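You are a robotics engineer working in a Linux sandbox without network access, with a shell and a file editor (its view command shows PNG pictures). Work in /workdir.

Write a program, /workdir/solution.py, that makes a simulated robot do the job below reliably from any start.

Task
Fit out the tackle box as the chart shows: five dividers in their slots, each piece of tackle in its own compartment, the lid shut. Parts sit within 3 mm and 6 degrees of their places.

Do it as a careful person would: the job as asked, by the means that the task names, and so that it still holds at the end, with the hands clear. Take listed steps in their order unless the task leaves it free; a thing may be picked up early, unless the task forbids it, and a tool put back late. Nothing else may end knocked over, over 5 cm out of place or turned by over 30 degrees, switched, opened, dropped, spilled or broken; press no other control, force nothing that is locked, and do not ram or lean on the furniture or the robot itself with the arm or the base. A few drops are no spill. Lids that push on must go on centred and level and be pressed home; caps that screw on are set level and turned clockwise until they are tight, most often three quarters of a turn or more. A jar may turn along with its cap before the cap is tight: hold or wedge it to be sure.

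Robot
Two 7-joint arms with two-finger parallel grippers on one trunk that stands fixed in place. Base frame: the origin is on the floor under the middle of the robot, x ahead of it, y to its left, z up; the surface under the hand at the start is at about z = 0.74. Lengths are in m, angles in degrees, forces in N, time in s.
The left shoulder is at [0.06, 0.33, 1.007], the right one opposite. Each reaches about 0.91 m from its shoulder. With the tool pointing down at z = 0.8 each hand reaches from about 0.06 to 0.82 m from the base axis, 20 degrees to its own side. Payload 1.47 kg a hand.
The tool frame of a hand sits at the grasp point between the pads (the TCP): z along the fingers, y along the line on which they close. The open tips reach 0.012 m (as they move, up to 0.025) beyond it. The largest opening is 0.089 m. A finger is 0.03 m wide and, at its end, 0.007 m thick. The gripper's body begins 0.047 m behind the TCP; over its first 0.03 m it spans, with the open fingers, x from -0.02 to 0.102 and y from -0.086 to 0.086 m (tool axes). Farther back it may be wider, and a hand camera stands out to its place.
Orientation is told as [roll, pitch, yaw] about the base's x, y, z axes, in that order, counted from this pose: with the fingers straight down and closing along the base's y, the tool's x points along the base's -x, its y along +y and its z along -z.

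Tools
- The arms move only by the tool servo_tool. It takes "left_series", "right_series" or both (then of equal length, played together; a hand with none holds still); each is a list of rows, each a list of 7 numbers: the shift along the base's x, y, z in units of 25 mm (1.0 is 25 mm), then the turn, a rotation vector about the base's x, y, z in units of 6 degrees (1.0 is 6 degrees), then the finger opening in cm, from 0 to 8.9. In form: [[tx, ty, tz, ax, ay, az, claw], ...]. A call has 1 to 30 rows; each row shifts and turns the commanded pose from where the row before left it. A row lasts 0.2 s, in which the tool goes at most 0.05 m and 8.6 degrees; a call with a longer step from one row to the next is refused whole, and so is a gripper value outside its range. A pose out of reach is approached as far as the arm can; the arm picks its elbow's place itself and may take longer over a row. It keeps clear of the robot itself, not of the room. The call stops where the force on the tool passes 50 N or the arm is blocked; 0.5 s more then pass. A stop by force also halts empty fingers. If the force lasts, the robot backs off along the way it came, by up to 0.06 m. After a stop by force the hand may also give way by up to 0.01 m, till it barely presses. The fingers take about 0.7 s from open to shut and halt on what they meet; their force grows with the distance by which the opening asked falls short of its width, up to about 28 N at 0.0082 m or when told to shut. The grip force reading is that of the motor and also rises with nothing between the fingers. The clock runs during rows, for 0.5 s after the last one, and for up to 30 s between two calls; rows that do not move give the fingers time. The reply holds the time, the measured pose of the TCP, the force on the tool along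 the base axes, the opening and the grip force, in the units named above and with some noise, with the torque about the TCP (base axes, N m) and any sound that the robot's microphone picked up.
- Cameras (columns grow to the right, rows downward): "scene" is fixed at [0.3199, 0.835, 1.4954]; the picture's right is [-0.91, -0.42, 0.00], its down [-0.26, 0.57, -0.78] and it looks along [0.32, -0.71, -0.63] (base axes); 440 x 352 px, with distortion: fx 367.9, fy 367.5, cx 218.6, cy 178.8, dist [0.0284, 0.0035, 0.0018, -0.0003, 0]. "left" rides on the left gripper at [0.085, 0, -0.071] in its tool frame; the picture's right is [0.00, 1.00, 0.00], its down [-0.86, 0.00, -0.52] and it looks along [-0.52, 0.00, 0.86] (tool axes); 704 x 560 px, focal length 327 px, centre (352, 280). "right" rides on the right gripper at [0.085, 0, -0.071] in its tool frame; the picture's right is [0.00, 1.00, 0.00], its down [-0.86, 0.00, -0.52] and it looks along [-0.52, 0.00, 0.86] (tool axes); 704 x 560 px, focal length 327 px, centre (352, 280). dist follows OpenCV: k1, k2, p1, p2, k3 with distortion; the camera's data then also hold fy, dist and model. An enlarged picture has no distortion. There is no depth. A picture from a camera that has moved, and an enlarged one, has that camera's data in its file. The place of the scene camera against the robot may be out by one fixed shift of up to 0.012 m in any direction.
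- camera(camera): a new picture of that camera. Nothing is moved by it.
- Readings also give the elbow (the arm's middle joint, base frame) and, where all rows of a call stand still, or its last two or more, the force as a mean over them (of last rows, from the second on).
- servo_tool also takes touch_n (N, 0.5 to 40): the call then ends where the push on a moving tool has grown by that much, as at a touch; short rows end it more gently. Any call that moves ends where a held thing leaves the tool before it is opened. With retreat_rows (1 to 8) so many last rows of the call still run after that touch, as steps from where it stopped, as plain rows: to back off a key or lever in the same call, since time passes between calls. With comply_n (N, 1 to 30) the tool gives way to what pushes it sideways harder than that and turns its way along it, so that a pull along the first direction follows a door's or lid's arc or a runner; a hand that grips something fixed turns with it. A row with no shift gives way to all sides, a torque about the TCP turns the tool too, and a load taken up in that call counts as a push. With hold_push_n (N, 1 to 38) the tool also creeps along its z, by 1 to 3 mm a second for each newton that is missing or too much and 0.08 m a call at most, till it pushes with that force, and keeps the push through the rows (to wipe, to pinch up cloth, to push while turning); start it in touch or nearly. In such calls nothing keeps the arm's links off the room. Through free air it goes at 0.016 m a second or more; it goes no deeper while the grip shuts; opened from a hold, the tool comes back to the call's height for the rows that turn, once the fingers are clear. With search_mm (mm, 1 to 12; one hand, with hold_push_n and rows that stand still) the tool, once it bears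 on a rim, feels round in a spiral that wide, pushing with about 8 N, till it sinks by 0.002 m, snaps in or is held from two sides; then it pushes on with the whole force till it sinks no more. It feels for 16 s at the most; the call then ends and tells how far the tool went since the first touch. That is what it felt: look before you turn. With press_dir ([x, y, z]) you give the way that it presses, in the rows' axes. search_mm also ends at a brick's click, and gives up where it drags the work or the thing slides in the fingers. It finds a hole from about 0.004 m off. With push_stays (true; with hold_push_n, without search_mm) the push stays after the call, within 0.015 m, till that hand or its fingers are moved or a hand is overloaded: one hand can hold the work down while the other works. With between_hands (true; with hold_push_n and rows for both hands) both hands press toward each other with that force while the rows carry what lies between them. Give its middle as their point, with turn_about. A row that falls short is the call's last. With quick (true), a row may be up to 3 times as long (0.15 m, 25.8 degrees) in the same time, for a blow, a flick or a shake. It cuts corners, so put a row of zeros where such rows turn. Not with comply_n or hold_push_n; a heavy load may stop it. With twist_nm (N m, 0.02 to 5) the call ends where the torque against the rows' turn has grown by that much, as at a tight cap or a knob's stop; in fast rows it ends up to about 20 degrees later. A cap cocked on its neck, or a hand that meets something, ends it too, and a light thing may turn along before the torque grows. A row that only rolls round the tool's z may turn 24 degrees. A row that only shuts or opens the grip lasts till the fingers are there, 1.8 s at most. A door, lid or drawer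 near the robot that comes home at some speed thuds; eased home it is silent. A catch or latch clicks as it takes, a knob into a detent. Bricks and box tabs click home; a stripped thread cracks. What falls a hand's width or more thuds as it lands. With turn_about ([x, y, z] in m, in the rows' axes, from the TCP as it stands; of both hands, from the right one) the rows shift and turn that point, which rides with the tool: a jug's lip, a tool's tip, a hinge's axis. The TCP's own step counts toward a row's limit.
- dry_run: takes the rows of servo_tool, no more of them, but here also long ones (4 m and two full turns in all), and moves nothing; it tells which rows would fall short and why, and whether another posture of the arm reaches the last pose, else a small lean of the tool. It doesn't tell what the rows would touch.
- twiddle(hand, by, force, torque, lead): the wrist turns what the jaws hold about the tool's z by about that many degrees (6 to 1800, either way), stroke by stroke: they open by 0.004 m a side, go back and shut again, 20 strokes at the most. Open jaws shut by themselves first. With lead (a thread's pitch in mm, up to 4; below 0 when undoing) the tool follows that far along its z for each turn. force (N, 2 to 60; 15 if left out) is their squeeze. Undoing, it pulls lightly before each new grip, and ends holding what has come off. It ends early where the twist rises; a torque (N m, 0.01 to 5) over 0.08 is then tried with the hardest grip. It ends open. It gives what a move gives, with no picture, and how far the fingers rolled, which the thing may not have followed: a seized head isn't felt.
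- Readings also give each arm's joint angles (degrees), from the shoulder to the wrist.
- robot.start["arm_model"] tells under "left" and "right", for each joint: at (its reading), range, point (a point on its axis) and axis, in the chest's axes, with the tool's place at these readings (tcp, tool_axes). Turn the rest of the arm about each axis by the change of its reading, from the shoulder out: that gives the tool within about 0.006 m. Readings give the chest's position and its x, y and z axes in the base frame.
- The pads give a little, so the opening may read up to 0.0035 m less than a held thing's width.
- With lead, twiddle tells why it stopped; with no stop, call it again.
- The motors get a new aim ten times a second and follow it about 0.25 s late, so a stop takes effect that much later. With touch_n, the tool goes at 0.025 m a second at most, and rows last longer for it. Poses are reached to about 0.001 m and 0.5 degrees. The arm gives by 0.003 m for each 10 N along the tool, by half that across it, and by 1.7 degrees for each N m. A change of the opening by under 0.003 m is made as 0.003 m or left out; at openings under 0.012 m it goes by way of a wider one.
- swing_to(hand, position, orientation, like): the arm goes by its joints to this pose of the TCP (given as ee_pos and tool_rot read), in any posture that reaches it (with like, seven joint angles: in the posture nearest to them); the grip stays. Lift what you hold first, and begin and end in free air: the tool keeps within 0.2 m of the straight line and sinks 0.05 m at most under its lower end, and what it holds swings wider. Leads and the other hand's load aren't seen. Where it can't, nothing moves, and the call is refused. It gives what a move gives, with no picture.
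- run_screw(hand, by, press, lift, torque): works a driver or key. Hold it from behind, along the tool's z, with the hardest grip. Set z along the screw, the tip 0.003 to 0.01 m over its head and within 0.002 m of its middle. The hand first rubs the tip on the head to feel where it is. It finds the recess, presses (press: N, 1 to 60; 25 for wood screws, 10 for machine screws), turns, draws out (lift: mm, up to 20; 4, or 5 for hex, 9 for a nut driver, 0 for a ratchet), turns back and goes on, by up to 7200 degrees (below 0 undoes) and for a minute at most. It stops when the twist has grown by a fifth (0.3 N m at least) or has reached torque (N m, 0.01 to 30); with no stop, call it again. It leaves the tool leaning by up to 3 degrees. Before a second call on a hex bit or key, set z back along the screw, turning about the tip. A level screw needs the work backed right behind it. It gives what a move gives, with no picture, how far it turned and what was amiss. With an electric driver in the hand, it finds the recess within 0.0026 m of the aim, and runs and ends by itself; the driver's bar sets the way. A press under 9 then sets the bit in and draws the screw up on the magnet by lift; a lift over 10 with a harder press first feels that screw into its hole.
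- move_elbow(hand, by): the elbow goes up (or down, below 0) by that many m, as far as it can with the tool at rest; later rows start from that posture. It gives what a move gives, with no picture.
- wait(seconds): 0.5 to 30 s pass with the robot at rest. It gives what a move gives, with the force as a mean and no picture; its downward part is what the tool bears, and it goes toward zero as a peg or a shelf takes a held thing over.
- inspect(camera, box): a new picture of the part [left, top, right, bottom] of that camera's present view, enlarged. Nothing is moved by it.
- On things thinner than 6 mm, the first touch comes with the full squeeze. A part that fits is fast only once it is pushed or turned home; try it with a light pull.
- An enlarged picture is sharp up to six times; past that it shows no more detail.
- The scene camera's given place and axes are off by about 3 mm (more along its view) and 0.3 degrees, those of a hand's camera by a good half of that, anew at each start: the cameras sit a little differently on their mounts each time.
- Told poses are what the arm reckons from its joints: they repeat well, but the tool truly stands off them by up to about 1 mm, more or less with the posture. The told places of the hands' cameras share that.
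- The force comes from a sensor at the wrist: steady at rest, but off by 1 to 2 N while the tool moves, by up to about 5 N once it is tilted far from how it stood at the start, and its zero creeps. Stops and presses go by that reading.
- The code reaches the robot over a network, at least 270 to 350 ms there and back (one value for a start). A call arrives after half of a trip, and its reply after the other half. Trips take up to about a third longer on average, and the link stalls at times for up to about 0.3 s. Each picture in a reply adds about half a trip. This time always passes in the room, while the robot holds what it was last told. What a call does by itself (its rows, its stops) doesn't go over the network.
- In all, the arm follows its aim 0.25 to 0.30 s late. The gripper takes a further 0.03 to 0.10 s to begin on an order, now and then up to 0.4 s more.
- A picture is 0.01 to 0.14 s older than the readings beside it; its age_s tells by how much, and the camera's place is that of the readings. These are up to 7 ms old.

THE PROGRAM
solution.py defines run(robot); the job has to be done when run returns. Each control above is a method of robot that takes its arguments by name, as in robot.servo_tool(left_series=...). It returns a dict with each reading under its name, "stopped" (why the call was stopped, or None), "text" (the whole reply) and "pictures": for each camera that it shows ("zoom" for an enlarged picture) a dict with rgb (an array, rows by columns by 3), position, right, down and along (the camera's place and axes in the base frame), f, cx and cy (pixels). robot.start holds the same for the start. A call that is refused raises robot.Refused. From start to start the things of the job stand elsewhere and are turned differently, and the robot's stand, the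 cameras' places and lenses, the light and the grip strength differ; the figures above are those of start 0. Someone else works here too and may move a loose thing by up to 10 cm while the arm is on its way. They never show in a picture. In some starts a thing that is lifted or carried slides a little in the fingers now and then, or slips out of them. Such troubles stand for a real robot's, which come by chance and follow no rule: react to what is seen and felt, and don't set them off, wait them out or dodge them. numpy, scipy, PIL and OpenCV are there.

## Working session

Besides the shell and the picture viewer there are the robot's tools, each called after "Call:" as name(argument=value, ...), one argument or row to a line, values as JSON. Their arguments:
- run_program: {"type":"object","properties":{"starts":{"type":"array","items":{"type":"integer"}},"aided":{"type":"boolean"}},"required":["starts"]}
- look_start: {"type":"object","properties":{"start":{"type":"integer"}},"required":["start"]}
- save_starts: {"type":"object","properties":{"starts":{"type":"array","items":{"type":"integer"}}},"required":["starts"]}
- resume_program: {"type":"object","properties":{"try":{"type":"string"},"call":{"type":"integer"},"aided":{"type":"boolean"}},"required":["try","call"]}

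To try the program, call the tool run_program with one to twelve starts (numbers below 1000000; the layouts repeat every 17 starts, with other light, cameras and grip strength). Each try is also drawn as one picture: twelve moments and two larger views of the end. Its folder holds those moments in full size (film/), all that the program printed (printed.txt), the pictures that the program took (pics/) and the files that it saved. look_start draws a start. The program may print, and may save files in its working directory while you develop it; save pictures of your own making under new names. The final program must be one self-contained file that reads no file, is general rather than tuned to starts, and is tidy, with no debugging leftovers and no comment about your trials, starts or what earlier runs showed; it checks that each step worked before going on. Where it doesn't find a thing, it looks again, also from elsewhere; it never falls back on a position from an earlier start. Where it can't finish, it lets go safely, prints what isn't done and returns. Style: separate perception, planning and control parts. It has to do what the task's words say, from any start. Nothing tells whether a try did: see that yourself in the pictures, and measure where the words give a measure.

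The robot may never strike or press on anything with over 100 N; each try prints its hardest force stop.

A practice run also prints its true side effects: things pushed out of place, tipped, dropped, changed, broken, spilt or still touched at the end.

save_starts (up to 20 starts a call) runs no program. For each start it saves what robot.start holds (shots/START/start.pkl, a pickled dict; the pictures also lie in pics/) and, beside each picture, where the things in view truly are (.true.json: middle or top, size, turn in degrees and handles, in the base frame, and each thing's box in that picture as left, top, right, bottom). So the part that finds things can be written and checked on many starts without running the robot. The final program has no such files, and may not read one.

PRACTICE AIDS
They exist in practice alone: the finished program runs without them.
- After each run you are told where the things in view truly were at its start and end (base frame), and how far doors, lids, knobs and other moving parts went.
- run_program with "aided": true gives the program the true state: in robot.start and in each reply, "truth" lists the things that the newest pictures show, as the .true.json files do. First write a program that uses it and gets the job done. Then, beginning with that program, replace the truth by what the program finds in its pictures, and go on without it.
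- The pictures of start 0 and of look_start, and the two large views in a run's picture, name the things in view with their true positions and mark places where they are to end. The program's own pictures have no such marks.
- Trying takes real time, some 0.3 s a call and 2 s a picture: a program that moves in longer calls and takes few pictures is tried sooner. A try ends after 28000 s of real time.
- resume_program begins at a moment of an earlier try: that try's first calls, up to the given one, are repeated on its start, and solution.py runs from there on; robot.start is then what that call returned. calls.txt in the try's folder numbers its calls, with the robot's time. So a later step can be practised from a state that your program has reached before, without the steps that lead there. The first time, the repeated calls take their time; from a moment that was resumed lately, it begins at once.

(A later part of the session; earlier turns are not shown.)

```bash
cd /workdir; cat src/n_scout.py src/p_handle.py
```

```text
class Scout:
    """Moves the cameras about and keeps the scene up to date with what they show."""

    def __init__(self, mover):
        self.mover, self.rig, self.scene = mover, mover.rig, mover.scene
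        self.offset = Pose()

    def views_from(self, hand, poses):
        """A view from each of the poses that the hand gets to."""
        for pose in poses:
            try:
                self.mover.travel(hand, hand.reach.within(pose), WIDE_OPEN)
            except Setback:
                continue
            yield hand.look()

    def close_views(self, hand, where, apart_from=None):
        """Views from near by of the point that where() gives, each from another side than the one before."""
        scene, taken = self.scene, []
        while True:
            point, obstacles = where(), scene.obstacles(apart_from)
            options = [(view[0] + abs(wrap(yaw - hand.wound_yaw)) / 60 + 3 * (yaw in taken), yaw, view[1])
                       for yaw in range(0, 360, 45) if not taken or abs(wrap(yaw - taken[-1])) > 80
                       for view in [close_view(hand.reach, point, yaw, obstacles)] if view]
            options.sort(key=lambda option: option[0])
            taken.append(options[self.mover.travel_to_any(hand, [option[2] for option in options], WIDE_OPEN)][1])
            yield self.check_box(hand)[0] if scene.is_over_box(point, 0.06) else hand.look()

    def hands_for(self, point):
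        """The hands, the one that is better placed for a point first."""
        return sorted(self.rig.hands, key=lambda hand: np.linalg.norm(point - hand.reach.shoulder)
                      + 0.4 * min(np.linalg.norm(point - hand.pose.p), 0.4))

    # ---- Box and chart

    def balance_colours(self):
        for hand in self.rig.hands:
            self.mover.park(hand)
            hand.white = white_point(hand.picture())

    def find_box(self):
        for hand in self.rig.hands:
            self.mover.park(hand.other)
            places = ((0.45, 0.06), (0.35, 0.0), (0.55, 0.1), (0.45, 0.3))
            for view in self.views_from(hand, (tool_pose([x, y * hand.sign, 1.05]) for x, y in places)):
                box = find_box(view)
                if box is not None:
                    self.scene.move_box(box)
                    return
        raise Setback("the box wasn't found")

    def calibrate(self, hand):
        """Learns how the hand's camera sits on its mount, from views of the box at several turns of the wrist."""
        self.mover.park(hand.other)
        for height in (0.17, 0.2, 0.15):
            over = self.scene.box.apply([-0.04, 0.04 * hand.sign, height])
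            poses = [tool_pose(over, yaw * hand.sign, pitch) for yaw, pitch in ((0, 0), (60, 10), (130, 0))]
            views = list(self.views_from(hand, poses))
            boxes = [follow_box(view, self.scene.box) for view in views]
            if len(views) == len(poses) and all(box is not None and box.apart(boxes[0])[0] < 0.015 for box in boxes):
                error, box = calibrate_mount(views, boxes)
                if rims_agree(views, box):
                    hand.mount_error = error
                    self.scene.move_box(box)
                    return
            self.scene.move_box(next((box for box in boxes[::-1] if box is not None), self.scene.box))
        raise Setback(f"the {hand.side} camera couldn't be set against the box")

    def chart_views(self, hand, side):
        """Views toward the back of the table on one side; where a drawing shows, one aimed right at it follows."""
        self.mover.park(hand.other)
        x, y = self.scene.box.p[:2]
        poses = (tool_pose([max(x - back, 0.38), y + aside * side, 1.02], yaw * side, pitch)
                 for back, aside, yaw, pitch in ((0.1, 0.29, 5, -49), (0.15, 0.36, -8, -42), (0.05, 0.24, 18, -54),
                                                 (0.1, 0.29, 40, -45), (0.15, 0.1, -10, -45)))
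        for view in self.views_from(hand, poses):
            yield view
            aims = [view.camera.p + view.rays(corners.mean(0)) for corners in drawing_corners(view)]
            yield from self.views_from(hand, (camera_pose(view.camera.p, aim, 16.0) for aim in aims[:1]))

    def read_chart(self):
        charts = (read_chart(view) for across, hand in product((1, -1), self.rig.hands)
                  for view in self.chart_views(hand, across * hand.sign))
        self.scene.chart = next(filter(None, charts), None)
        if self.scene.chart is None:
            raise Setback("the chart couldn't be read")

    def check_box(self, hand):
        """Takes the box's pose from a view of this hand, as it stands; gives the view and that pose, if it shows."""
        view = hand.look()
        box = follow_box(view, self.scene.box)
        if box is not None:
            self.scene.move_box(box)
        return view, box

    def watch(self, hand, point=None, zoom=1.0):
        """Views of the box, or of a point over it, from a hand and from its partner, in terms of the first one's arm.

        The arms reckon their places slightly differently; the box, which both cameras see, ties them together.
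        """
        far_view, far_box = self.check_box(hand.other)
        view, box = self.check_box(hand)
        if box is None and far_box is None:
            raise Setback("the box is out of sight")
        if box is not None and far_box is not None and box.apart(far_box)[0] < 0.008:
            offset = box @ far_box.inverse()
            self.offset = offset if hand is self.rig.left else offset.inverse()
        offset = self.offset if hand is self.rig.left else self.offset.inverse()
        if box is None:
            self.scene.move_box(offset @ far_box)
        if point is not None:
            far_view = hand.other.look(point, zoom)
        far_view.camera = offset @ far_view.camera
        return [far_view, view]

    def views_of_box(self, place):
        """Two close views of a place, given in the box's frame, taken while the box stood still."""
        scene = self.scene
        for hand in self.hands_for(scene.box.apply(place)):
            views, box = [], scene.box
            try:
                for view in islice(self.close_views(hand, lambda: scene.box.apply(place)), 4):
                    views, box = [*(views if scene.box.apart(box)[0] < 0.005 else []), view], scene.box
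                    if len(views) == 2:
                        return views
            except Setback:
                continue
        raise Setback("the box couldn't be looked into")

    def check_slot(self, slot, views=None):
        """Notes whether a divider sits in a slot, from the views if they show it, else from close ones."""
        scene = self.scene
        scene.seated.discard(slot)
        if (views and is_seated(views, divider_seat(scene.box, *slot), scene.screens())
                or is_seated(self.views_of_box([lane_x(slot[0]), slot_y(slot[1]), 0.0]),
                             divider_seat(scene.box, *slot), scene.screens())):
            scene.seated.add(slot)
            scene.things = [thing for thing in scene.things if not scene.is_seated(thing)]

    def review_box(self):
        """Goes over all that should be in the box, and looks closer at whatever isn't plainly there."""
        scene = self.scene
        views, box = self.views_of_box([0, 0, 0.02]), scene.box
        doubted = [thing for thing in scene.things if scene.is_over_box(thing.pose.p)
                   and not sight_in_place(views, thing, scene.screens(thing))]
        for slot in scene.chart.slots:
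            self.check_slot(slot, views if scene.box.apart(box)[0] < 0.004 else None)
        for thing in doubted:
            if thing in scene.things:
                self.inspect(thing)

    def look_at_lid(self):
        for hand in self.rig.hands:
            self.mover.post(hand, (60, 72, 50, 85, 90, 75))
        views = [self.check_box(hand)[0] for hand in self.rig.hands]
        angle = lid_angle(views, self.scene.box)
        if angle is None:
            raise Setback("the lid's tab isn't in sight")
        self.scene.lid = angle

    # ---- Loose things

    def survey(self, hand, kinds, wide=False):
        """Looks over the hand's side of the table for things of these kinds, and for the boards."""
        scene, turn_out = self.scene, 25 * hand.sign
        places = [(0.36, 0.14, 0), (0.36, 0.40, 0), (0.6, 0.40, 0), (0.58, 0.2, 0), (0.62, 0.28, -15)]
        if wide:
            places = [(0.3, 0.02, 0), (0.5, 0.0, 0), (0.6, 0.12, -20), (0.45, 0.28, 0), (0.66, 0.42, -15),
                      (0.45, 0.55, 0), (0.28, 0.3, 10)]
            turn_out = 60 * hand.sign
        views = list(self.views_from(hand, (tool_pose([x, y * hand.sign, 1.0], turn_out * (1 - abs(pitch) / 20), pitch)
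                                            for x, y, pitch in places)))
        if not views:
            raise Setback(f"the {hand.side} hand couldn't look over the table")
        scene.board = find_board(views, BOARD, scene.board, scene.screens())
        scene.move_rack(find_board(views, RACK, scene.rack, scene.screens()))
        scene.bare[hand.side] = bare_table(views)
        for kind in kinds:
            self.note_things(views, kind)

    def note_things(self, views, kind):
        """Brings the loose things of a kind up to date with the views."""
        scene = self.scene
        found = [replace(thing, views=()) for thing in search_thing(views, kind, scene.screens())]
        if kind is DIVIDER and scene.rack:
            racked = [sight_racked(views, scene.rack, place, scene.screens()) for place in rack_places(scene.rack)]
            found = [replace(thing, views=thing.views[-1:]) for thing in racked] + found
        found = [thing for thing in found if thing.match > 0.55 and not scene.is_seated(thing)
                 and not any(is_part_of(thing, other) for other in scene.things)]
        known = [thing for thing in scene.things_of(kind) if not is_gone(views, thing, scene.screens())]
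        count = DIVIDER_COUNT - len(scene.seated) if kind is DIVIDER else 1
        scene.things = [thing for thing in scene.things if thing.kind is not kind] + distinct(found + known)[:count]

    def find(self, kind):
        """A close sighting of the next thing of a kind, looked for over ever more of the table and in the box."""
        scene = self.scene
        hands = self.rig.hands if kind is DIVIDER else self.rig.hands[::-1]
        if scene.stale:
            self.survey(hands[0], [kind] if kind is DIVIDER else [one for one in TACKLE if not scene.is_packed(one)])
            scene.stale = False
        searches = [partial(self.survey, hand, [kind], wide) for wide in (False, True) for hand in hands]
        searches.insert(1, lambda: self.note_things(self.views_of_box([0, 0, 0.02]), kind))
        while searches or scene.things_of(kind):
            thing = min(scene.things_of(kind), key=lambda one: (one.match > 0, one.pose.apart(scene.box)[0]),
                        default=None)
            if thing is None:
                searches.pop(0)()
            elif thing.views or self.inspect(thing):
                return thing
        raise Lost(f"the {kind.name} wasn't found")

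    def inspect(self, thing):
        """Sights a thing closely from two sides, and tells whether it did; else forgets the thing."""
        for hand in self.hands_for(thing.pose.p):
            try:
                if self.sight_closely(hand, thing):
                    return True
                break
            except Setback:
                continue
        self.scene.things.remove(thing)
        return False

    def sight_closely(self, hand, thing):
        scene, views, box = self.scene, [], self.scene.box
        for view in islice(self.close_views(hand, lambda: thing.pose.p, thing), 4):
            views, box = [*(views[-1:] if scene.box.apart(box)[0] < 0.005 else []), view], scene.box
            seen = sight_again(views, thing, scene.things, scene.screens(thing))
            if seen is None and len(views) > 1:
                views = views[-1:]
                seen = sight_again(views, thing, scene.things, scene.screens(thing))
            if seen is None:
                continue
            shift = seen.pose.apart(thing.pose)[0]
            scene.stale |= thing.match > 0 and shift > 0.025
            if len(views) > 1 and shift < 0.04:
                thing.adopt(self.come_to_rest(views, seen, scene.screens(thing)))
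                return True
            thing.pose = seen.pose
        return False

    def follow_boards(self, views):
        scene = self.scene
        scene.board = follow_board(views, BOARD, scene.board, scene.screens())
        scene.move_rack(follow_board(views, RACK, scene.rack, scene.screens()))

    def come_to_rest(self, views, seen, screens):
        """A sighting, refined by what the thing stands in or lies on."""
        scene = self.scene
        self.follow_boards(views)
        for place in rack_places(scene.rack) if seen.kind is DIVIDER and scene.rack else ():
            if place.apart(seen.pose)[0] < 0.018:
                racked = sight_racked(views, scene.rack, place, scene.screens())
                if racked.match > seen.match - 0.12:
                    return racked
        standing = seen.kind is TUB and scene.is_over_box(seen.pose.p) and stand_tub(views, seen, screens)
        if standing:
            return standing
        lying = (seen.kind is SPOOL and settle_spool(views, seen, scene.spool_rests(seen.pose.p), screens)
                 or settle(views, seen, scene.levels(seen), screens))
        return sharpened(views, lying, screens) if scene.is_on_box_floor(lying) else lying

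    def confirm(self, hand, thing):
        """Refines a sighting by a view from where the hand stands; tells whether the thing is still just there."""
        scene, expected = self.scene, thing.pose
        view = self.check_box(hand)[0] if scene.is_over_box(expected.p) else hand.look()
        if scene.is_racked(thing):
            self.follow_boards([view])
            shows = sight_racked([view], scene.rack, thing.pose, scene.screens()).match > 0.45
        else:
            shows = sight_in_place([view], thing, scene.screens(thing))
            if shows:
                boxed, screens = scene.is_on_box_floor(thing), scene.screens(thing)
                unmoved = shows.pose.apart(expected)[0] < (0.005 if boxed else 0.0035)
                views = [*(earlier for earlier in thing.views[-2:] if unmoved and earlier.side == hand.side), view]
                lying = fit_lying(views, thing.kind, thing.pose, screens)
                thing.adopt(sharpened(views, lying, screens) if boxed else lying)
        if not shows:
            thing.views = ()
        return bool(shows) and thing.pose.apart(expected)[0] < 0.012

    def in_hand(self, hand):
        """Measures the box, and how the load sits between the fingers; tells whether the load showed clearly."""
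        load, tool = hand.load, hand.pose
        views = self.watch(hand, (tool @ load.pose).p, 3.0 if load.kind is DIVIDER else 2.0)
        seen = sight_held(views, load.kind, tool @ load.pose, tool.R, self.scene.screens())
        held = tool.inverse() @ seen.pose
        hand.load = Load(load.kind, held, hand.gap) if load.kind is DIVIDER else load.slid(held, hand.gap)
        return seen.match > 0.5


class Handler:
    """Picks things up, puts them down and works the lid."""

    def __init__(self, scout):
        self.scout, self.mover, self.rig, self.scene = scout, scout.mover, scout.rig, scout.scene
        self.failed = []

    def choose(self, thing, rests, bearings=()):
        """The best hand, grasp and release for bringing a thing to one of the rests, or None.

        Grasps like one that has failed are left out. With bearings, the other hand is sent to watch the box.
        """
        refused = {hand: [] for hand in self.rig.hands}

        def plans(hand):
            unseen = all(view.side != hand.side for view in thing.views)
            transfers = plan_transfers(hand.reach, thing, rests, self.scene.obstacles(thing))
            for cost, (grasp, release) in islice(transfers, 150):
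                if len(refused[hand]) > 7:
                    return
                yield cost + 4 * unseen, hand, grasp, release

        for _, hand, grasp, release in heapq.merge(*map(plans, self.rig.hands), key=lambda plan: plan[0]):
            if any(is_alike(grasp.tool, tool) for tool in self.failed + refused[hand]):
                continue
            self.mover.unwind(hand)
            self.mover.stand_by(hand, grasp.tool, bearings)
            if hand.can_reach(hand.reach.within(grasp.tool.raised(0.1)), grasp.tool, grasp.tool.raised(0.06),
                              release.tool.raised(0.05), release.tool):
                return hand, grasp, release
            refused[hand].append(grasp.tool)
        return None

    def pick(self, hand, thing, grasp):
        """Takes a thing and lifts it."""
        name, width = thing.kind.name, grasp.load.width
        self.mover.travel(hand, grasp.tool.shifted(-0.065 * grasp.way_in), max(grasp.opening, 0.05))
        planned = thing.pose
        if not self.scout.confirm(hand, thing):
            self.failed.append(grasp.tool)
            raise Setback(f"the {name} has moved")
        tool = thing.pose @ planned.inverse() @ grasp.tool
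        hand.grip(grasp.opening)
        stopped = hand.move(tool.shifted(-0.03 * grasp.way_in), touch_n=12) or hand.move(tool, step=0.005, touch_n=6)
        blocked = stopped and hand.pose.apart(tool)[0] > 0.003
        if not blocked:
            hand.grip(0.0)
        if blocked or not hand.holds(width):
            hand.grip(grasp.opening)
            hand.move(tool.shifted(-0.06 * grasp.way_in), step=0.02)
            thing.views = ()
            self.failed.append(grasp.tool)
            raise Setback(f"the fingers {'were blocked at' if blocked else 'missed'} the {name}")
        hand.load = grasp.load.slid(hand.pose.inverse() @ tool @ grasp.load.pose, hand.gap)
        self.scene.things.remove(thing)
        hand.move(hand.pose.shifted(-0.015 * grasp.way_in), hand.pose.shifted(-0.055 * grasp.way_in), step=0.012)
        hand.check_load()

    def best_release(self, hand, rests, like=None):
        """The best release of the load into one of the rests; with like, the tool is turned about as in that one."""
        load = hand.load
        rests = [rest for rest in rests if like is None or (rest.pose @ load.pose.inverse()).apart(like.tool)[1] < 45]
        for _, release in plan_releases(hand.reach, load, rests, self.scene.obstacles()):
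            return release
        raise Setback(f"the {load.kind.name} can't be put down as it sits in the fingers")

    def bring_to_box(self, hand, release, bearings):
        """Carries the load to over the front lane, and has the other hand check that the box is still there."""
        hover, box = hover_pose(release.tool, hand.load, 0.024), self.scene.box
        depth = box.local(hover.p)[0] - lane_x(0)
        if (depth > 0.03 and not self.scene.is_over_box(hand.pose.p)) or not self.mover.is_posted(hand.other, bearings):
            self.mover.travel(hand, hover.shifted(-depth * box.R[:, 0]))
            self.mover.post(hand.other, bearings)
            self.scout.check_box(hand.other)

    def line_up(self, hand, rests_in, release):
        """Holds the load over its place in the box until measuring both no longer changes the release."""
        release = self.best_release(hand, rests_in(self.scene.box), release)
        for _ in range(4):
            hover = hover_pose(release.tool, hand.load, 0.014)
            self.mover.travel(hand, hover)
            measured = self.scout.in_hand(hand)
            hand.check_load()
            release = self.best_release(hand, rests_in(self.scene.box), release)
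            shift, angle = hover_pose(release.tool, hand.load, 0.014).apart(hover)
            if shift < 0.005 and angle < 4 and (measured or hand.load.kind is not DIVIDER):
                return release
        raise Setback(f"the {hand.load.kind.name} couldn't be lined up with its place")

    def put_in_box(self, hand, rests_in, release):
        """Lowers the load into its place in the box and lets go; where it catches, tries a little to either side."""
        for aside in (0, 0, 0.001, -0.001):
            release, load = self.line_up(hand, rests_in, release), hand.load
            way = (tilted_entry(release.tool, load, self.scene.box) if load.kind is DIVIDER
                   else straight_entry(release, load))
            hand.move(*(pose.shifted(aside * self.scene.box.R[:, 0]) for pose in way), step=0.005, touch_n=6)
            hand.check_load()
            short = hand.pose.p[2] - release.tool.p[2]
            if short < 0.003 or (load.kind is not DIVIDER and release.drop + short < GENTLE_DROP):
                self.let_go(hand, load.opening, release.drop + short)
                return
            hand.move(hand.pose.at_height(hover_pose(release.tool, load, 0.014).p[2]), step=0.01)
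        raise Setback(f"the {hand.load.kind.name} didn't go in")

    def put_on_table(self, hand, rests):
        release = self.best_release(hand, rests)
        self.mover.travel(hand, release.tool.raised(0.025))
        hand.move(release.tool.raised(-0.001 * (release.drop == 0)), step=0.005, touch_n=4)
        hand.check_load()
        self.let_go(hand, hand.load.width + 0.012, release.drop)

    def put_down_here(self, hand):
        """Lowers the load straight down until it touches, and lets go."""
        tool = hand.pose
        hand.move(tool.raised(TABLE_Z - hand.load.points(tool)[:, 2].min()), step=0.005, touch_n=4)
        self.let_go(hand, hand.load.opening, 0.0)

    def let_go(self, hand, opening, drop):
        """Opens the fingers and lifts them clear; the load is expected to come to rest that much lower."""
        kind = hand.load.kind
        self.scene.things.append(Sighting(kind, (hand.pose @ hand.load.pose).raised(-drop)))
        hand.load = None
        if kind in SNUG and drop > 0.008:  # Once it has dropped, the fingers have room to come away from the walls.
            hand.grip(max(opening, 0.0248))
            hand.grip(0.0212)
        else:
            hand.grip(opening)
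        hand.move(hand.pose.raised(0.01), hand.pose.raised(0.055), step=0.012)

    def drag(self, hand, thing, goals):
        """Presses the shut fingers on a thing and draws it to one of the goals; tells whether there was a way."""
        for goal, way in islice(plan_drags(hand.reach, thing, goals, self.scene.obstacles(thing)), 30):
            if any(is_alike(way[0], tool) for tool in self.failed):
                continue
            self.failed.append(way[0])
            self.mover.make_room(hand, way[0])
            if hand.can_reach(hand.reach.within(way[0].raised(0.1)), way[0], way[-1]):
                break
        else:
            return False
        self.mover.travel(hand, way[0].raised(0.06), 0.05)
        thing.views = ()
        if not sight_in_place([hand.look()], thing, self.scene.screens(thing)):
            raise Setback(f"the {thing.kind.name} has moved")
        hand.grip(0.0)
        touched = hand.move(way[0].raised(0.03), touch_n=12) or hand.move(way[0].raised(-0.006), step=0.005, touch_n=4)
        height = hand.pose.p[2] - way[0].p[2]
        below_rim = RIM_Z - 0.004 - crest_of(thing)[2] if self.scene.is_over_box(thing.pose.p) else 0.0
        if touched and height < max(0.007, below_rim):
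            hand.move(*(pose.raised(height) for pose in way[1:]), step=0.003, hold_push_n=4)
            thing.pose = goal
        thing.match = 0.0
        hand.move(hand.pose.raised(0.01), hand.pose.raised(0.055), step=0.012)
        return True

    def draw_box_near(self):
        """Draws the box toward the robot if it stands too far off."""
        box = self.scene.box
        hand = min(self.rig.hands, key=lambda hand: np.linalg.norm(box.p - hand.reach.shoulder))
        way = plan_box_draw(hand.reach, box)
        if not way:
            return
        self.mover.travel(hand, way[0].raised(0.08), WIDE_OPEN)
        seen = self.scout.check_box(hand)[1]
        if seen is not None and seen.apart(box)[0] < 0.008:
            hand.grip(0.0)
            if not (hand.move(way[0].raised(0.02), touch_n=12) or hand.move(way[0], step=0.005, touch_n=4)):
                hand.move(way[1], step=0.005, touch_n=15)
                self.scene.move_box(box.shifted(hand.pose.p - way[0].p + 0.016 * box.R[:, 0]))
            hand.move(hand.pose.shifted(0.004 * box.R[:, 0]), hand.pose.raised(0.08), step=0.012)
            hand.grip(WIDE_OPEN)
            self.scout.check_box(hand)
        raise Setback("the box stood too far off")

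    def shut_lid(self):
        """Takes the lid's tab between the open fingers, leads it over and eases it down."""
        scene = self.scene
        options = [(cost, hand, way) for hand in self.rig.hands
                   for cost, way in plan_lid_ways(hand.reach, scene.box, scene.lid)]
        for _, hand, way in sorted(options, key=lambda option: option[0])[:24]:
            entry = way[0][0] @ Pose(np.array([0, 0, -0.05]))
            if not any(is_alike(entry, tool) for tool in self.failed) and hand.can_reach(
                    hand.reach.within(entry.raised(0.03)), *(pose for pose, _ in way[::4]), way[-1][0]):
                break
        else:
            self.failed.clear()
            raise Setback("the lid is out of reach")
        self.failed.append(entry)
        self.mover.travel(hand, entry, way[0][1])
        if not hand.can_reach(*(pose for pose, _ in way[::4]), way[-1][0]):
            self.mover.park(hand, afresh=True)
            self.mover.travel(hand, entry, way[0][1])
        before = scene.box
        self.scout.watch(hand)
        if scene.box.apart(before)[0] > 0.008:
            raise Setback("the box has moved")
        poses, gaps = [scene.box @ before.inverse() @ pose for pose, _ in way], [gap for _, gap in way]
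        stopped = hand.move(poses[0], step=0.006, touch_n=4) or hand.play(poses[1:], gaps[1:], touch_n=10)
        if stopped:
            hand.grip(hand.gap + 0.01)
        hand.move(hand.pose @ Pose(np.array([0, 0, -0.05])), step=0.01)
```

```bash
cd /workdir; cat src/q_job.py src/l_moves.py src/a_head.py
```

```text
# ======================================================================================================================
# The job
# ======================================================================================================================

FACE_ON, ASLANT = (90, 75, 60), (60, 72, 50, 85)


class Job:
    """The steps of the task in their order, each tried again after a setback."""

    def __init__(self, robot):
        self.rig = Rig(robot)
        self.scene = Scene()
        self.mover = Mover(self.rig, self.scene)
        self.scout = Scout(self.mover)
        self.handler = Handler(self.scout)
        self.tried = Counter()

    def attempt(self, step, *arguments):
        """What a step gives, or None after a setback."""
        try:
            return step(*arguments)
        except (Setback, ValueError, cv2.error) as setback:
            print(f"Setback: {setback}.")
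            self.tried["search"] += isinstance(setback, Lost)
            return None

    def persist(self, step, *arguments, tries=14):
        """Repeats a step until it tells that its aim is met."""
        self.handler.failed.clear()
        self.tried.clear()
        for _ in range(tries):
            if self.attempt(step, *arguments):
                return True
            self.free_hands()
            if self.tried["search"]:
                break
        return False

    def free_hands(self):
        """Sets down whatever the hands still hold, and notes where a lost thing should be looked for."""
        for hand in self.rig.hands:
            if hand.load is not None and hand.holds(hand.load.width):
                rests = table_rests(self.scene, hand.load.kind, hand.pose @ hand.load.pose)
                self.attempt(self.handler.put_on_table, hand, rests)
            if hand.load is not None and hand.holds(hand.load.width):
                self.attempt(self.handler.put_down_here, hand)
            if hand.load is not None:
                self.scene.things.append(Sighting(hand.load.kind, (hand.pose @ hand.load.pose).at_height(BOARD_Z)))
                hand.load = None

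    def get_ready(self):
        self.scout.balance_colours()
        self.scout.find_box()
        self.scout.calibrate(self.rig.left)
        self.scout.read_chart()
        self.scout.survey(self.rig.left, [DIVIDER])
        self.scout.calibrate(self.rig.right)
        self.scout.survey(self.rig.right, TACKLE)
        return True

    def place(self, thing, rests_in):
        """Brings a thing to one of its rests in the box and gives the hand that did it; None if there's no way."""
        bearings = FACE_ON if thing.kind is DIVIDER else ASLANT
        self.handler.draw_box_near()
        plan = self.handler.choose(thing, rests_in(self.scene.box), bearings)
        if plan is None:
            return None
        hand, grasp, release = plan
        self.handler.pick(hand, thing, grasp)
        self.tried["entry"] += 1
        self.handler.bring_to_box(hand, release, bearings)
        self.handler.put_in_box(hand, rests_in, release)
        return hand

    def set_out(self, thing):
        """Moves a thing to where it lies better for the hands; tells whether there was a way."""
        plans = (self.handler.choose(thing, table_rests(self.scene, thing.kind, thing.pose, thing, righting))
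                 for righting in (True, False))
        plan = next(filter(None, plans), None)
        if plan is None:
            return False
        hand, grasp, release = plan
        self.tried["set out"] += 1
        self.handler.pick(hand, thing, grasp)
        self.handler.put_on_table(hand, [release.rest])
        return True

    def draw_free(self, thing):
        """Draws a thing that can't be gripped where it lies a little way into the open."""
        for hand in self.scout.hands_for(thing.pose.p):
            if self.handler.drag(hand, thing, list(open_places(hand.reach, thing, self.scene))):
                return
        self.handler.failed.clear()
        thing.views = ()
        raise Setback(f"no way to take the {thing.kind.name} was found")

    def tidy(self, thing, cell):
        """Improves how a thing lies in its compartment; tells whether anything was done.

        A thing that is turned wrongly, or that drawing didn't bring near enough, is taken up and put in anew.
        """
        kind, box = thing.kind, self.scene.box
        self.tried["tidying"] += 1
        if self.tried["tidying"] > 3 or kind is SINKER:
            return False
        neat = neat_pose(thing, box, cell)
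        shift, angle = neat.apart(thing.pose)
        anew = not faces_right(thing, box, cell) or (self.tried["tidying"] == 2 and shift > 0.0033)
        if anew and self.place(thing, lambda now: compartment_rests(now, cell, kind)):
            return True
        untidy = shift > (0.002 if kind in LURES else 0.0024) or angle > 4.5
        return untidy and any(self.handler.drag(hand, thing, [(0.0, neat)]) for hand in self.scout.hands_for(neat.p))

    def fit_divider(self, slot):
        """Takes a divider one step toward a slot; tells whether one sits there."""
        scene = self.scene
        if self.tried.pop("entry", 0):
            self.scout.check_slot(slot)
        if slot in scene.seated:
            return True
        thing = self.scout.find(DIVIDER)
        if scene.is_over_box(thing.pose.p):
            self.scout.check_slot(slot, thing.views)
            if slot in scene.seated:
                return True
        hand = self.place(thing, lambda box: slot_rests(box, *slot))
        if hand:
            hand.grip(WIDE_OPEN)
            self.scout.check_slot(slot, self.scout.watch(hand, divider_seat(scene.box, *slot).p, 3.0))
            del self.tried["entry"]
        elif not self.set_out(thing):
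            self.draw_free(thing)
        return slot in scene.seated

    def pack(self, kind, if_easy):
        """Takes a piece of tackle one step toward its compartment; if_easy leaves it where that needs a detour."""
        scene, cell = self.scene, self.scene.chart.compartments[kind]
        thing = self.scout.find(kind)
        if scene.is_packed(kind):
            return not self.tidy(thing, cell)
        if self.place(thing, lambda box: compartment_rests(box, cell, kind)):
            return False
        if if_easy and not scene.is_over_box(thing.pose.p):
            return True
        if not (self.tried["set out"] < 4 and self.set_out(thing)
                or self.place(thing, lambda box: compartment_rests(box, cell, kind, rough=True))):
            self.draw_free(thing)
        return False

    def review(self):
        self.scout.review_box()
        return True

    def shut(self):
        self.scout.look_at_lid()
        if self.scene.lid > 2:
            self.handler.draw_box_near()
            self.handler.shut_lid()
            self.scout.look_at_lid()
        return self.scene.lid <= 2

    def do(self):
        scene = self.scene
        if not self.persist(self.get_ready, tries=3):
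            return
        for _ in range(2):
            for slot in sorted(scene.chart.slots, key=lambda slot: -slot[1]):
                self.persist(self.fit_divider, slot)
            for if_easy, kind in product((True, False), TACKLE):
                if not scene.is_packed(kind):
                    self.persist(self.pack, kind, if_easy)
            self.persist(self.review, tries=2)
            if not self.missing():
                self.persist(self.shut, tries=5)
                return

    def missing(self):
        """What isn't in its place in the box."""
        scene = self.scene
        if scene.chart is None:
            return ["the dividers", "the tackle"]
        return ([f"the divider in lane {lane + 1}, slot {slot}" for lane, slot in scene.chart.slots
                 if (lane, slot) not in scene.seated]
                + [f"the {kind.name}" for kind in TACKLE if not scene.is_packed(kind)])

    def finish(self):
        self.free_hands()
        for hand in self.rig.hands:
            self.attempt(self.mover.park, hand)
        undone = self.missing() + (["the lid"] if self.scene.lid > 2 else [])
        print(f"Not done: {'; '.join(undone)}." if undone else "The tackle box is fitted out and shut.")


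def run(robot):
    job = Job(robot)
    try:
        job.do()
    finally:
        job.finish()

def is_alike(tool, other):
    shift, angle = tool.apart(other)
    return shift < 0.012 and angle < 12


def hover_pose(tool, load, height):
    """The tool pose raised until both its fingers and its load are that high over the rim."""
    lowest = min(load.points(tool)[:, 2].min(), finger_points(tool, load.width)[:, 2].min())
    return tool.raised(max(RIM_Z + height - lowest, 0.002))


def straight_entry(release, load):
    """Tool poses that lower a piece of tackle. Once the fingers are inside, they give up the margin at their side."""
    length = np.linalg.norm(release.shift)
    back = release.shift * min(length, 0.0012) / max(length, 1e-6)
    return [hover_pose(release.tool, load, 0.004), release.tool.raised(0.004), release.tool.shifted(-back)]


def tilted_entry(seated, load, box):
    """Tool poses that lead a divider into its slot.

    It fits its lane too closely to go straight in. One corner dips in first, well clear of the front wall, and is
    brought up against that wall; then the divider is turned upright and goes down.
    """
    divider, back, hinge = seated @ load.pose, box.R[:, 0], box.R[:, 1]
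    corner = divider.p - DIVIDER.half[0] * back - DIVIDER.half[2] * UP

    def pose(inward, height, tilt):
        return seated.turned_about(corner, -tilt * hinge).shifted(inward * back + (box.p[2] + height - corner[2]) * UP)

    stages = [pose(0.0018, 0.005, 8), pose(0.0018, -0.003, 8), pose(-0.0009, -0.0035, 8), pose(-0.0012, -0.004, 0),
              pose(-0.0005, -0.009, 0)]
    return [stage for stage in stages for _ in range(2)] + [seated.shifted(-0.0005 * back)]


def slide_between(start, end, count=5):
    """Poses that lead from one pose to another by a straight shift and a steady turn."""
    angle = turn_vector(end.R @ start.R.T)
    return [start.turned(angle * part).shifted((end.p - start.p) * part) for part in np.linspace(0, 1, count)]


def crest_of(thing):
    """The middle of a thing's top."""
    points = thing.pose.apply(thing.kind.points)
    top = points[:, 2].max()
    return np.array([*points[points[:, 2] > top - 0.001, :2].mean(0), top])


def open_places(reach, thing, scene):
    """Costs and poses near by to which a thing can be drawn; those in which it can be gripped are the cheap ones.

    A long thing rolls when it is drawn sideways, so it is rather turned or drawn nearly along its length.
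    """
    kind, pose, box = thing.kind, thing.pose, scene.box
    near, is_long = nearby(scene.obstacles(thing), pose.p, 0.3), kind.form == "long"
    ways = (20, -20, 160, -160, 0, 180, 90, -90) if is_long else range(0, 360, 45)
    goals = [(150 * length + 8 * (is_long and abs(way) == 90), pose.shifted(length * spin(pose.yaw + way)[:, 0]))
             for way, length in product(ways, (0.012, 0.025, 0.04))]
    if scene.is_over_box(pose.p):
        aligned = pose.turned(UP * wrap(box.yaw + 90 - pose.yaw, 180)) if is_long else pose
        inward = -wrap(box.local(pose.p)[0], LANE_PITCH)
        goals += [(150 * abs(along), aligned.shifted(box.R @ [inward, along, 0]))
                  for along in (0, -0.005, 0.005, -0.012, 0.012)]
    else:
        goals = [goal for goal in goals if scene.room(np.array([2 * goal[1].p - pose.p]))[0] > 0.01]
        goals += [(abs(angle) / 15, pose.turned_about(crest_of(thing), UP * angle))
                  for angle in (-18, 18, -35, 35) if is_long]
    heights = pose.apply(kind.rough_skin)[:, 2]
    upper = kind.rough_skin[heights > heights.min() + 0.002]
    margin = min(clearance(pose.apply(upper), near), 0) - 0.001
    good = 0
    for cost, goal in sorted(goals, key=lambda goal: goal[0]):
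        if good < 6 and (goal.apart(pose)[0] > 0.003 or goal.apart(pose)[1] > 5) and all(
                is_clear(step.apply(upper), near, margin) for step in slide_between(pose, goal)):
            ease = next(plan_grasps(reach, Sighting(kind, goal), near), None)
            good += ease is not None
            yield min(cost + ease[0], 24) if ease else 32 - cost, goal


def plan_drags(reach, thing, goals, obstacles):
    """The ways, best first, to draw a thing to one of the goals with the shut fingers pressed on its top.

    Each is the goal and the tool's poses on the way.
    """
    crest, near, presses = crest_of(thing), nearby(obstacles, thing.pose.p, 0.3), []
    is_long = thing.kind.form == "long"
    for yaw, pitch, roll in product(range(0, 360, 45), (0, -15, 15, -30, 30), (0, -15, 15)):
        tool = tool_pose(crest, yaw + is_long * thing.pose.yaw, pitch, roll)
        tips = finger_points(tool, 0.0)
        tool = tool.shifted(crest - tips[tips[:, 2] < tips[:, 2].min() + 0.0005].mean(0))
        askew = 2 * abs(np.sin(np.radians(yaw))) + 20 * is_long * abs(tool.R[:, 2] @ thing.pose.R[:, 1])
        cost = reach.strain(tool.raised(0.02)) + 2 * lean_cost(tool.R[2, 2]) + askew
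        presses += [(cost + 300 * abs(aside), tool.shifted(aside * tool.R[:, 0]))
                    for aside in ((0,) if pitch else (0, -0.005, 0.005, -0.01, 0.01))]

    def work_out(tool, goal):
        way = [step @ thing.pose.inverse() @ tool for step in slide_between(thing.pose, goal)]
        if all(is_clear(finger_points(pose, 0.0), near, 0.0005) and is_clear(body_points(pose, 0.0), near, 0.006)
               for pose in [*way, tool.raised(0.012), tool.raised(0.03)]):
            return 0.0, (goal, way)
        return None

    options = [(press[0] + cost, press[1], goal) for press, (cost, goal) in product(presses, goals)]
    return (result for _, result in in_order(options, work_out))


def plan_box_draw(reach, box):
    """Tool poses for shut fingers that hook behind the box's front wall and draw it near; none if it is near enough."""
    excess = np.linalg.norm((box.p - reach.shoulder)[:2]) - BOX_REACH
    if excess < 0:
        return []
    hook = tool_pose(box.apply([lane_x(0), 0, tip_reach(0.0) - 0.009]), box.yaw - 90 * reach.sign)
    return [hook, hook.shifted(-(0.016 + min(excess + 0.025, 0.07)) * box.R[:, 0])]


def fork_pose(box, angle, lean, side_lean, yaw, gap, offset):
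    """The tool pose with the lid's tab between the fingers, offset from their middle toward the far finger.

    The fingers close across the hinge. They lean forward, toward the box, and sideways about their closing line. The
    more squarely they point at the lid, the farther they have to reach past the tab to get behind it.
    """
    axes = box.R @ turn([0, -lean, 0]) @ turn([side_lean, 0, 0]) @ spin(yaw) @ FINGERS_DOWN
    far, forward = box.R @ turn([0, -lean, 0]) @ [1, 0, 0], box.R @ turn([0, -lean, 0]) @ -UP
    tips = np.array([[side * 0.015, 0, tip_reach(gap)] for side in (-1, 1)]) @ axes.T
    leading = tips[np.argmax(tips @ forward)] * min(abs(side_lean) / 20, 0.6) + tips.mean(0) * max(
        1 - abs(side_lean) / 20, 0.4)
    depth = np.interp(angle, (15, 60), (0.009, 0.013)) + np.interp(angle + lean, (130, 145, 155), (0, 0.005, 0.012))
    depth -= ((tips - leading) @ forward).max()
    tab = lid_frame(box, angle).apply([-TAB_END, 0, 0.0015])
    return Pose(tab + depth * forward - offset * far - leading, axes)


def plan_lid_ways(reach, box, angle):
    """Costs and lists of (tool pose, opening) that lead the lid from an angle to shut.

    The far finger draws the lid past the upright; from there on it rests on the near finger.
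    """
    angles = [angle, *np.arange(angle, 12, -2.5), *np.arange(12, -2.5, -1.5)]
    for first, last, side, yaw in product((10, 20, 30), (55, 42), (0, 15, 30), (-90, 90)):
        way = []
        for number, now in enumerate(angles):
            lean = np.interp(now, (10, 80, 110), (last, max(first - 10, 15), first))
            gap = np.interp(now, (88, 118), (0.018, 0.085 if first > 15 else 0.06))
            offset = np.interp(now, (66, 76), (-1, 1)) * (gap / 2 - 0.003) - (0.01 if number == 0 else 0)
            way.append((fork_pose(box, now, lean, -side * reach.sign, yaw, gap, offset), gap))
        if hand_clearance(*way[0], lid_blocks(box, angle)) > 0.003:
            strain = max(reach.strain(pose) for pose, _ in way[::5])
            if strain < np.inf:
                yield strain + (first / 10) ** 2 + side / 6 + (55 - last) / 6, way
"""Fits out a tackle box as its chart shows: dividers, then tackle, then the lid.

The file has six parts: geometry, the models of the things, perception, planning, control, and the job itself.
Lengths are in metres and angles in degrees.
"""
import heapq
from collections import Counter
from dataclasses import dataclass, field, replace
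from functools import cached_property, lru_cache, partial, reduce
from itertools import islice, product, takewhile

import cv2
import numpy as np
from scipy import ndimage
from scipy.optimize import least_squares, linear_sum_assignment
from scipy.spatial import ConvexHull
from scipy.spatial.transform import Rotation

# ======================================================================================================================
# Geometry
# ======================================================================================================================

UP = np.array([0.0, 0.0, 1.0])
FINGERS_DOWN = np.diag([-1.0, 1.0, -1.0])


def turn(vector):
    """The rotation matrix of a rotation vector."""
    return cv2.Rodrigues(np.radians(np.asarray(vector, float)))[0]


def turn_vector(matrix):
    return Rotation.from_matrix(matrix).as_rotvec(degrees=True)


def spin(yaw):
    return turn(UP * yaw)


def unit(vector):
    return np.asarray(vector, float) / np.linalg.norm(vector)


def wrap(angle, period=360.0):
    return (angle + period / 2) % period - period / 2


def cross(a, b):
    return np.array([a[1] * b[2] - a[2] * b[1], a[2] * b[0] - a[0] * b[2], a[0] * b[1] - a[1] * b[0]])


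def angle_between(a, b):
    return float(np.degrees(np.arctan2(np.linalg.norm(cross(a, b)), np.dot(a, b))))


def heading(vector):
    return float(np.degrees(np.arctan2(vector[1], vector[0])))


def swing(source, target):
    """The shortest rotation vector that takes one direction to another."""
    axis = cross(source, target)
    return axis / max(np.linalg.norm(axis), 1e-12) * angle_between(source, target)


def grid(*axes):
    return np.stack(np.meshgrid(*axes, indexing="ij"), -1).reshape(-1, len(axes))


@dataclass(frozen=True, eq=False)
class Pose:
    """A frame: its origin p and the matrix R whose columns are its axes."""
    p: np.ndarray = field(default_factory=lambda: np.zeros(3))
    R: np.ndarray = field(default_factory=lambda: np.eye(3))

    def __matmul__(self, other):
        return Pose(self.p + self.R @ other.p, self.R @ other.R)

    def inverse(self):
        return Pose(-self.R.T @ self.p, self.R.T)

    def apply(self, points):
        return np.asarray(points, float) @ self.R.T + self.p

    def local(self, points):
        return (np.asarray(points, float) - self.p) @ self.R

    def shifted(self, vector):
        return Pose(self.p + vector, self.R)

    def turned(self, vector):
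        """Turned about its own origin by a rotation vector given in the base's axes."""
        return Pose(self.p, turn(vector) @ self.R)

    def raised(self, height):
        return self.shifted(UP * height)

    def at_height(self, z):
        return self.raised(z - self.p[2])

    def turned_about(self, point, vector):
        return Pose(point + turn(vector) @ (self.p - point), turn(vector) @ self.R)

    def apart(self, other):
        """The distance and the angle between two poses."""
        return float(np.linalg.norm(self.p - other.p)), float(np.linalg.norm(turn_vector(self.R @ other.R.T)))

    @property
    def yaw(self):
        return heading(self.R[:, 0])


def level_pose(x, y, z, yaw):
    return Pose(np.array([x, y, z], float), spin(yaw))


def tool_pose(position, yaw=0.0, pitch=0.0, roll=0.0):
    """A tool pose with the fingers down; a positive pitch swings the finger tips toward the hand camera's side."""
    return Pose(np.array(position, float), spin(yaw) @ turn([0, pitch, 0]) @ turn([roll, 0, 0]) @ FINGERS_DOWN)


def lean_and_yaw(matrix):
    """Splits a tool's orientation into a yaw of the upright tool and a lean (a rotation vector) after it."""
    lean = swing(-UP, matrix[:, 2])
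    return lean, heading((turn(-lean) @ matrix @ FINGERS_DOWN)[:, 0])
```

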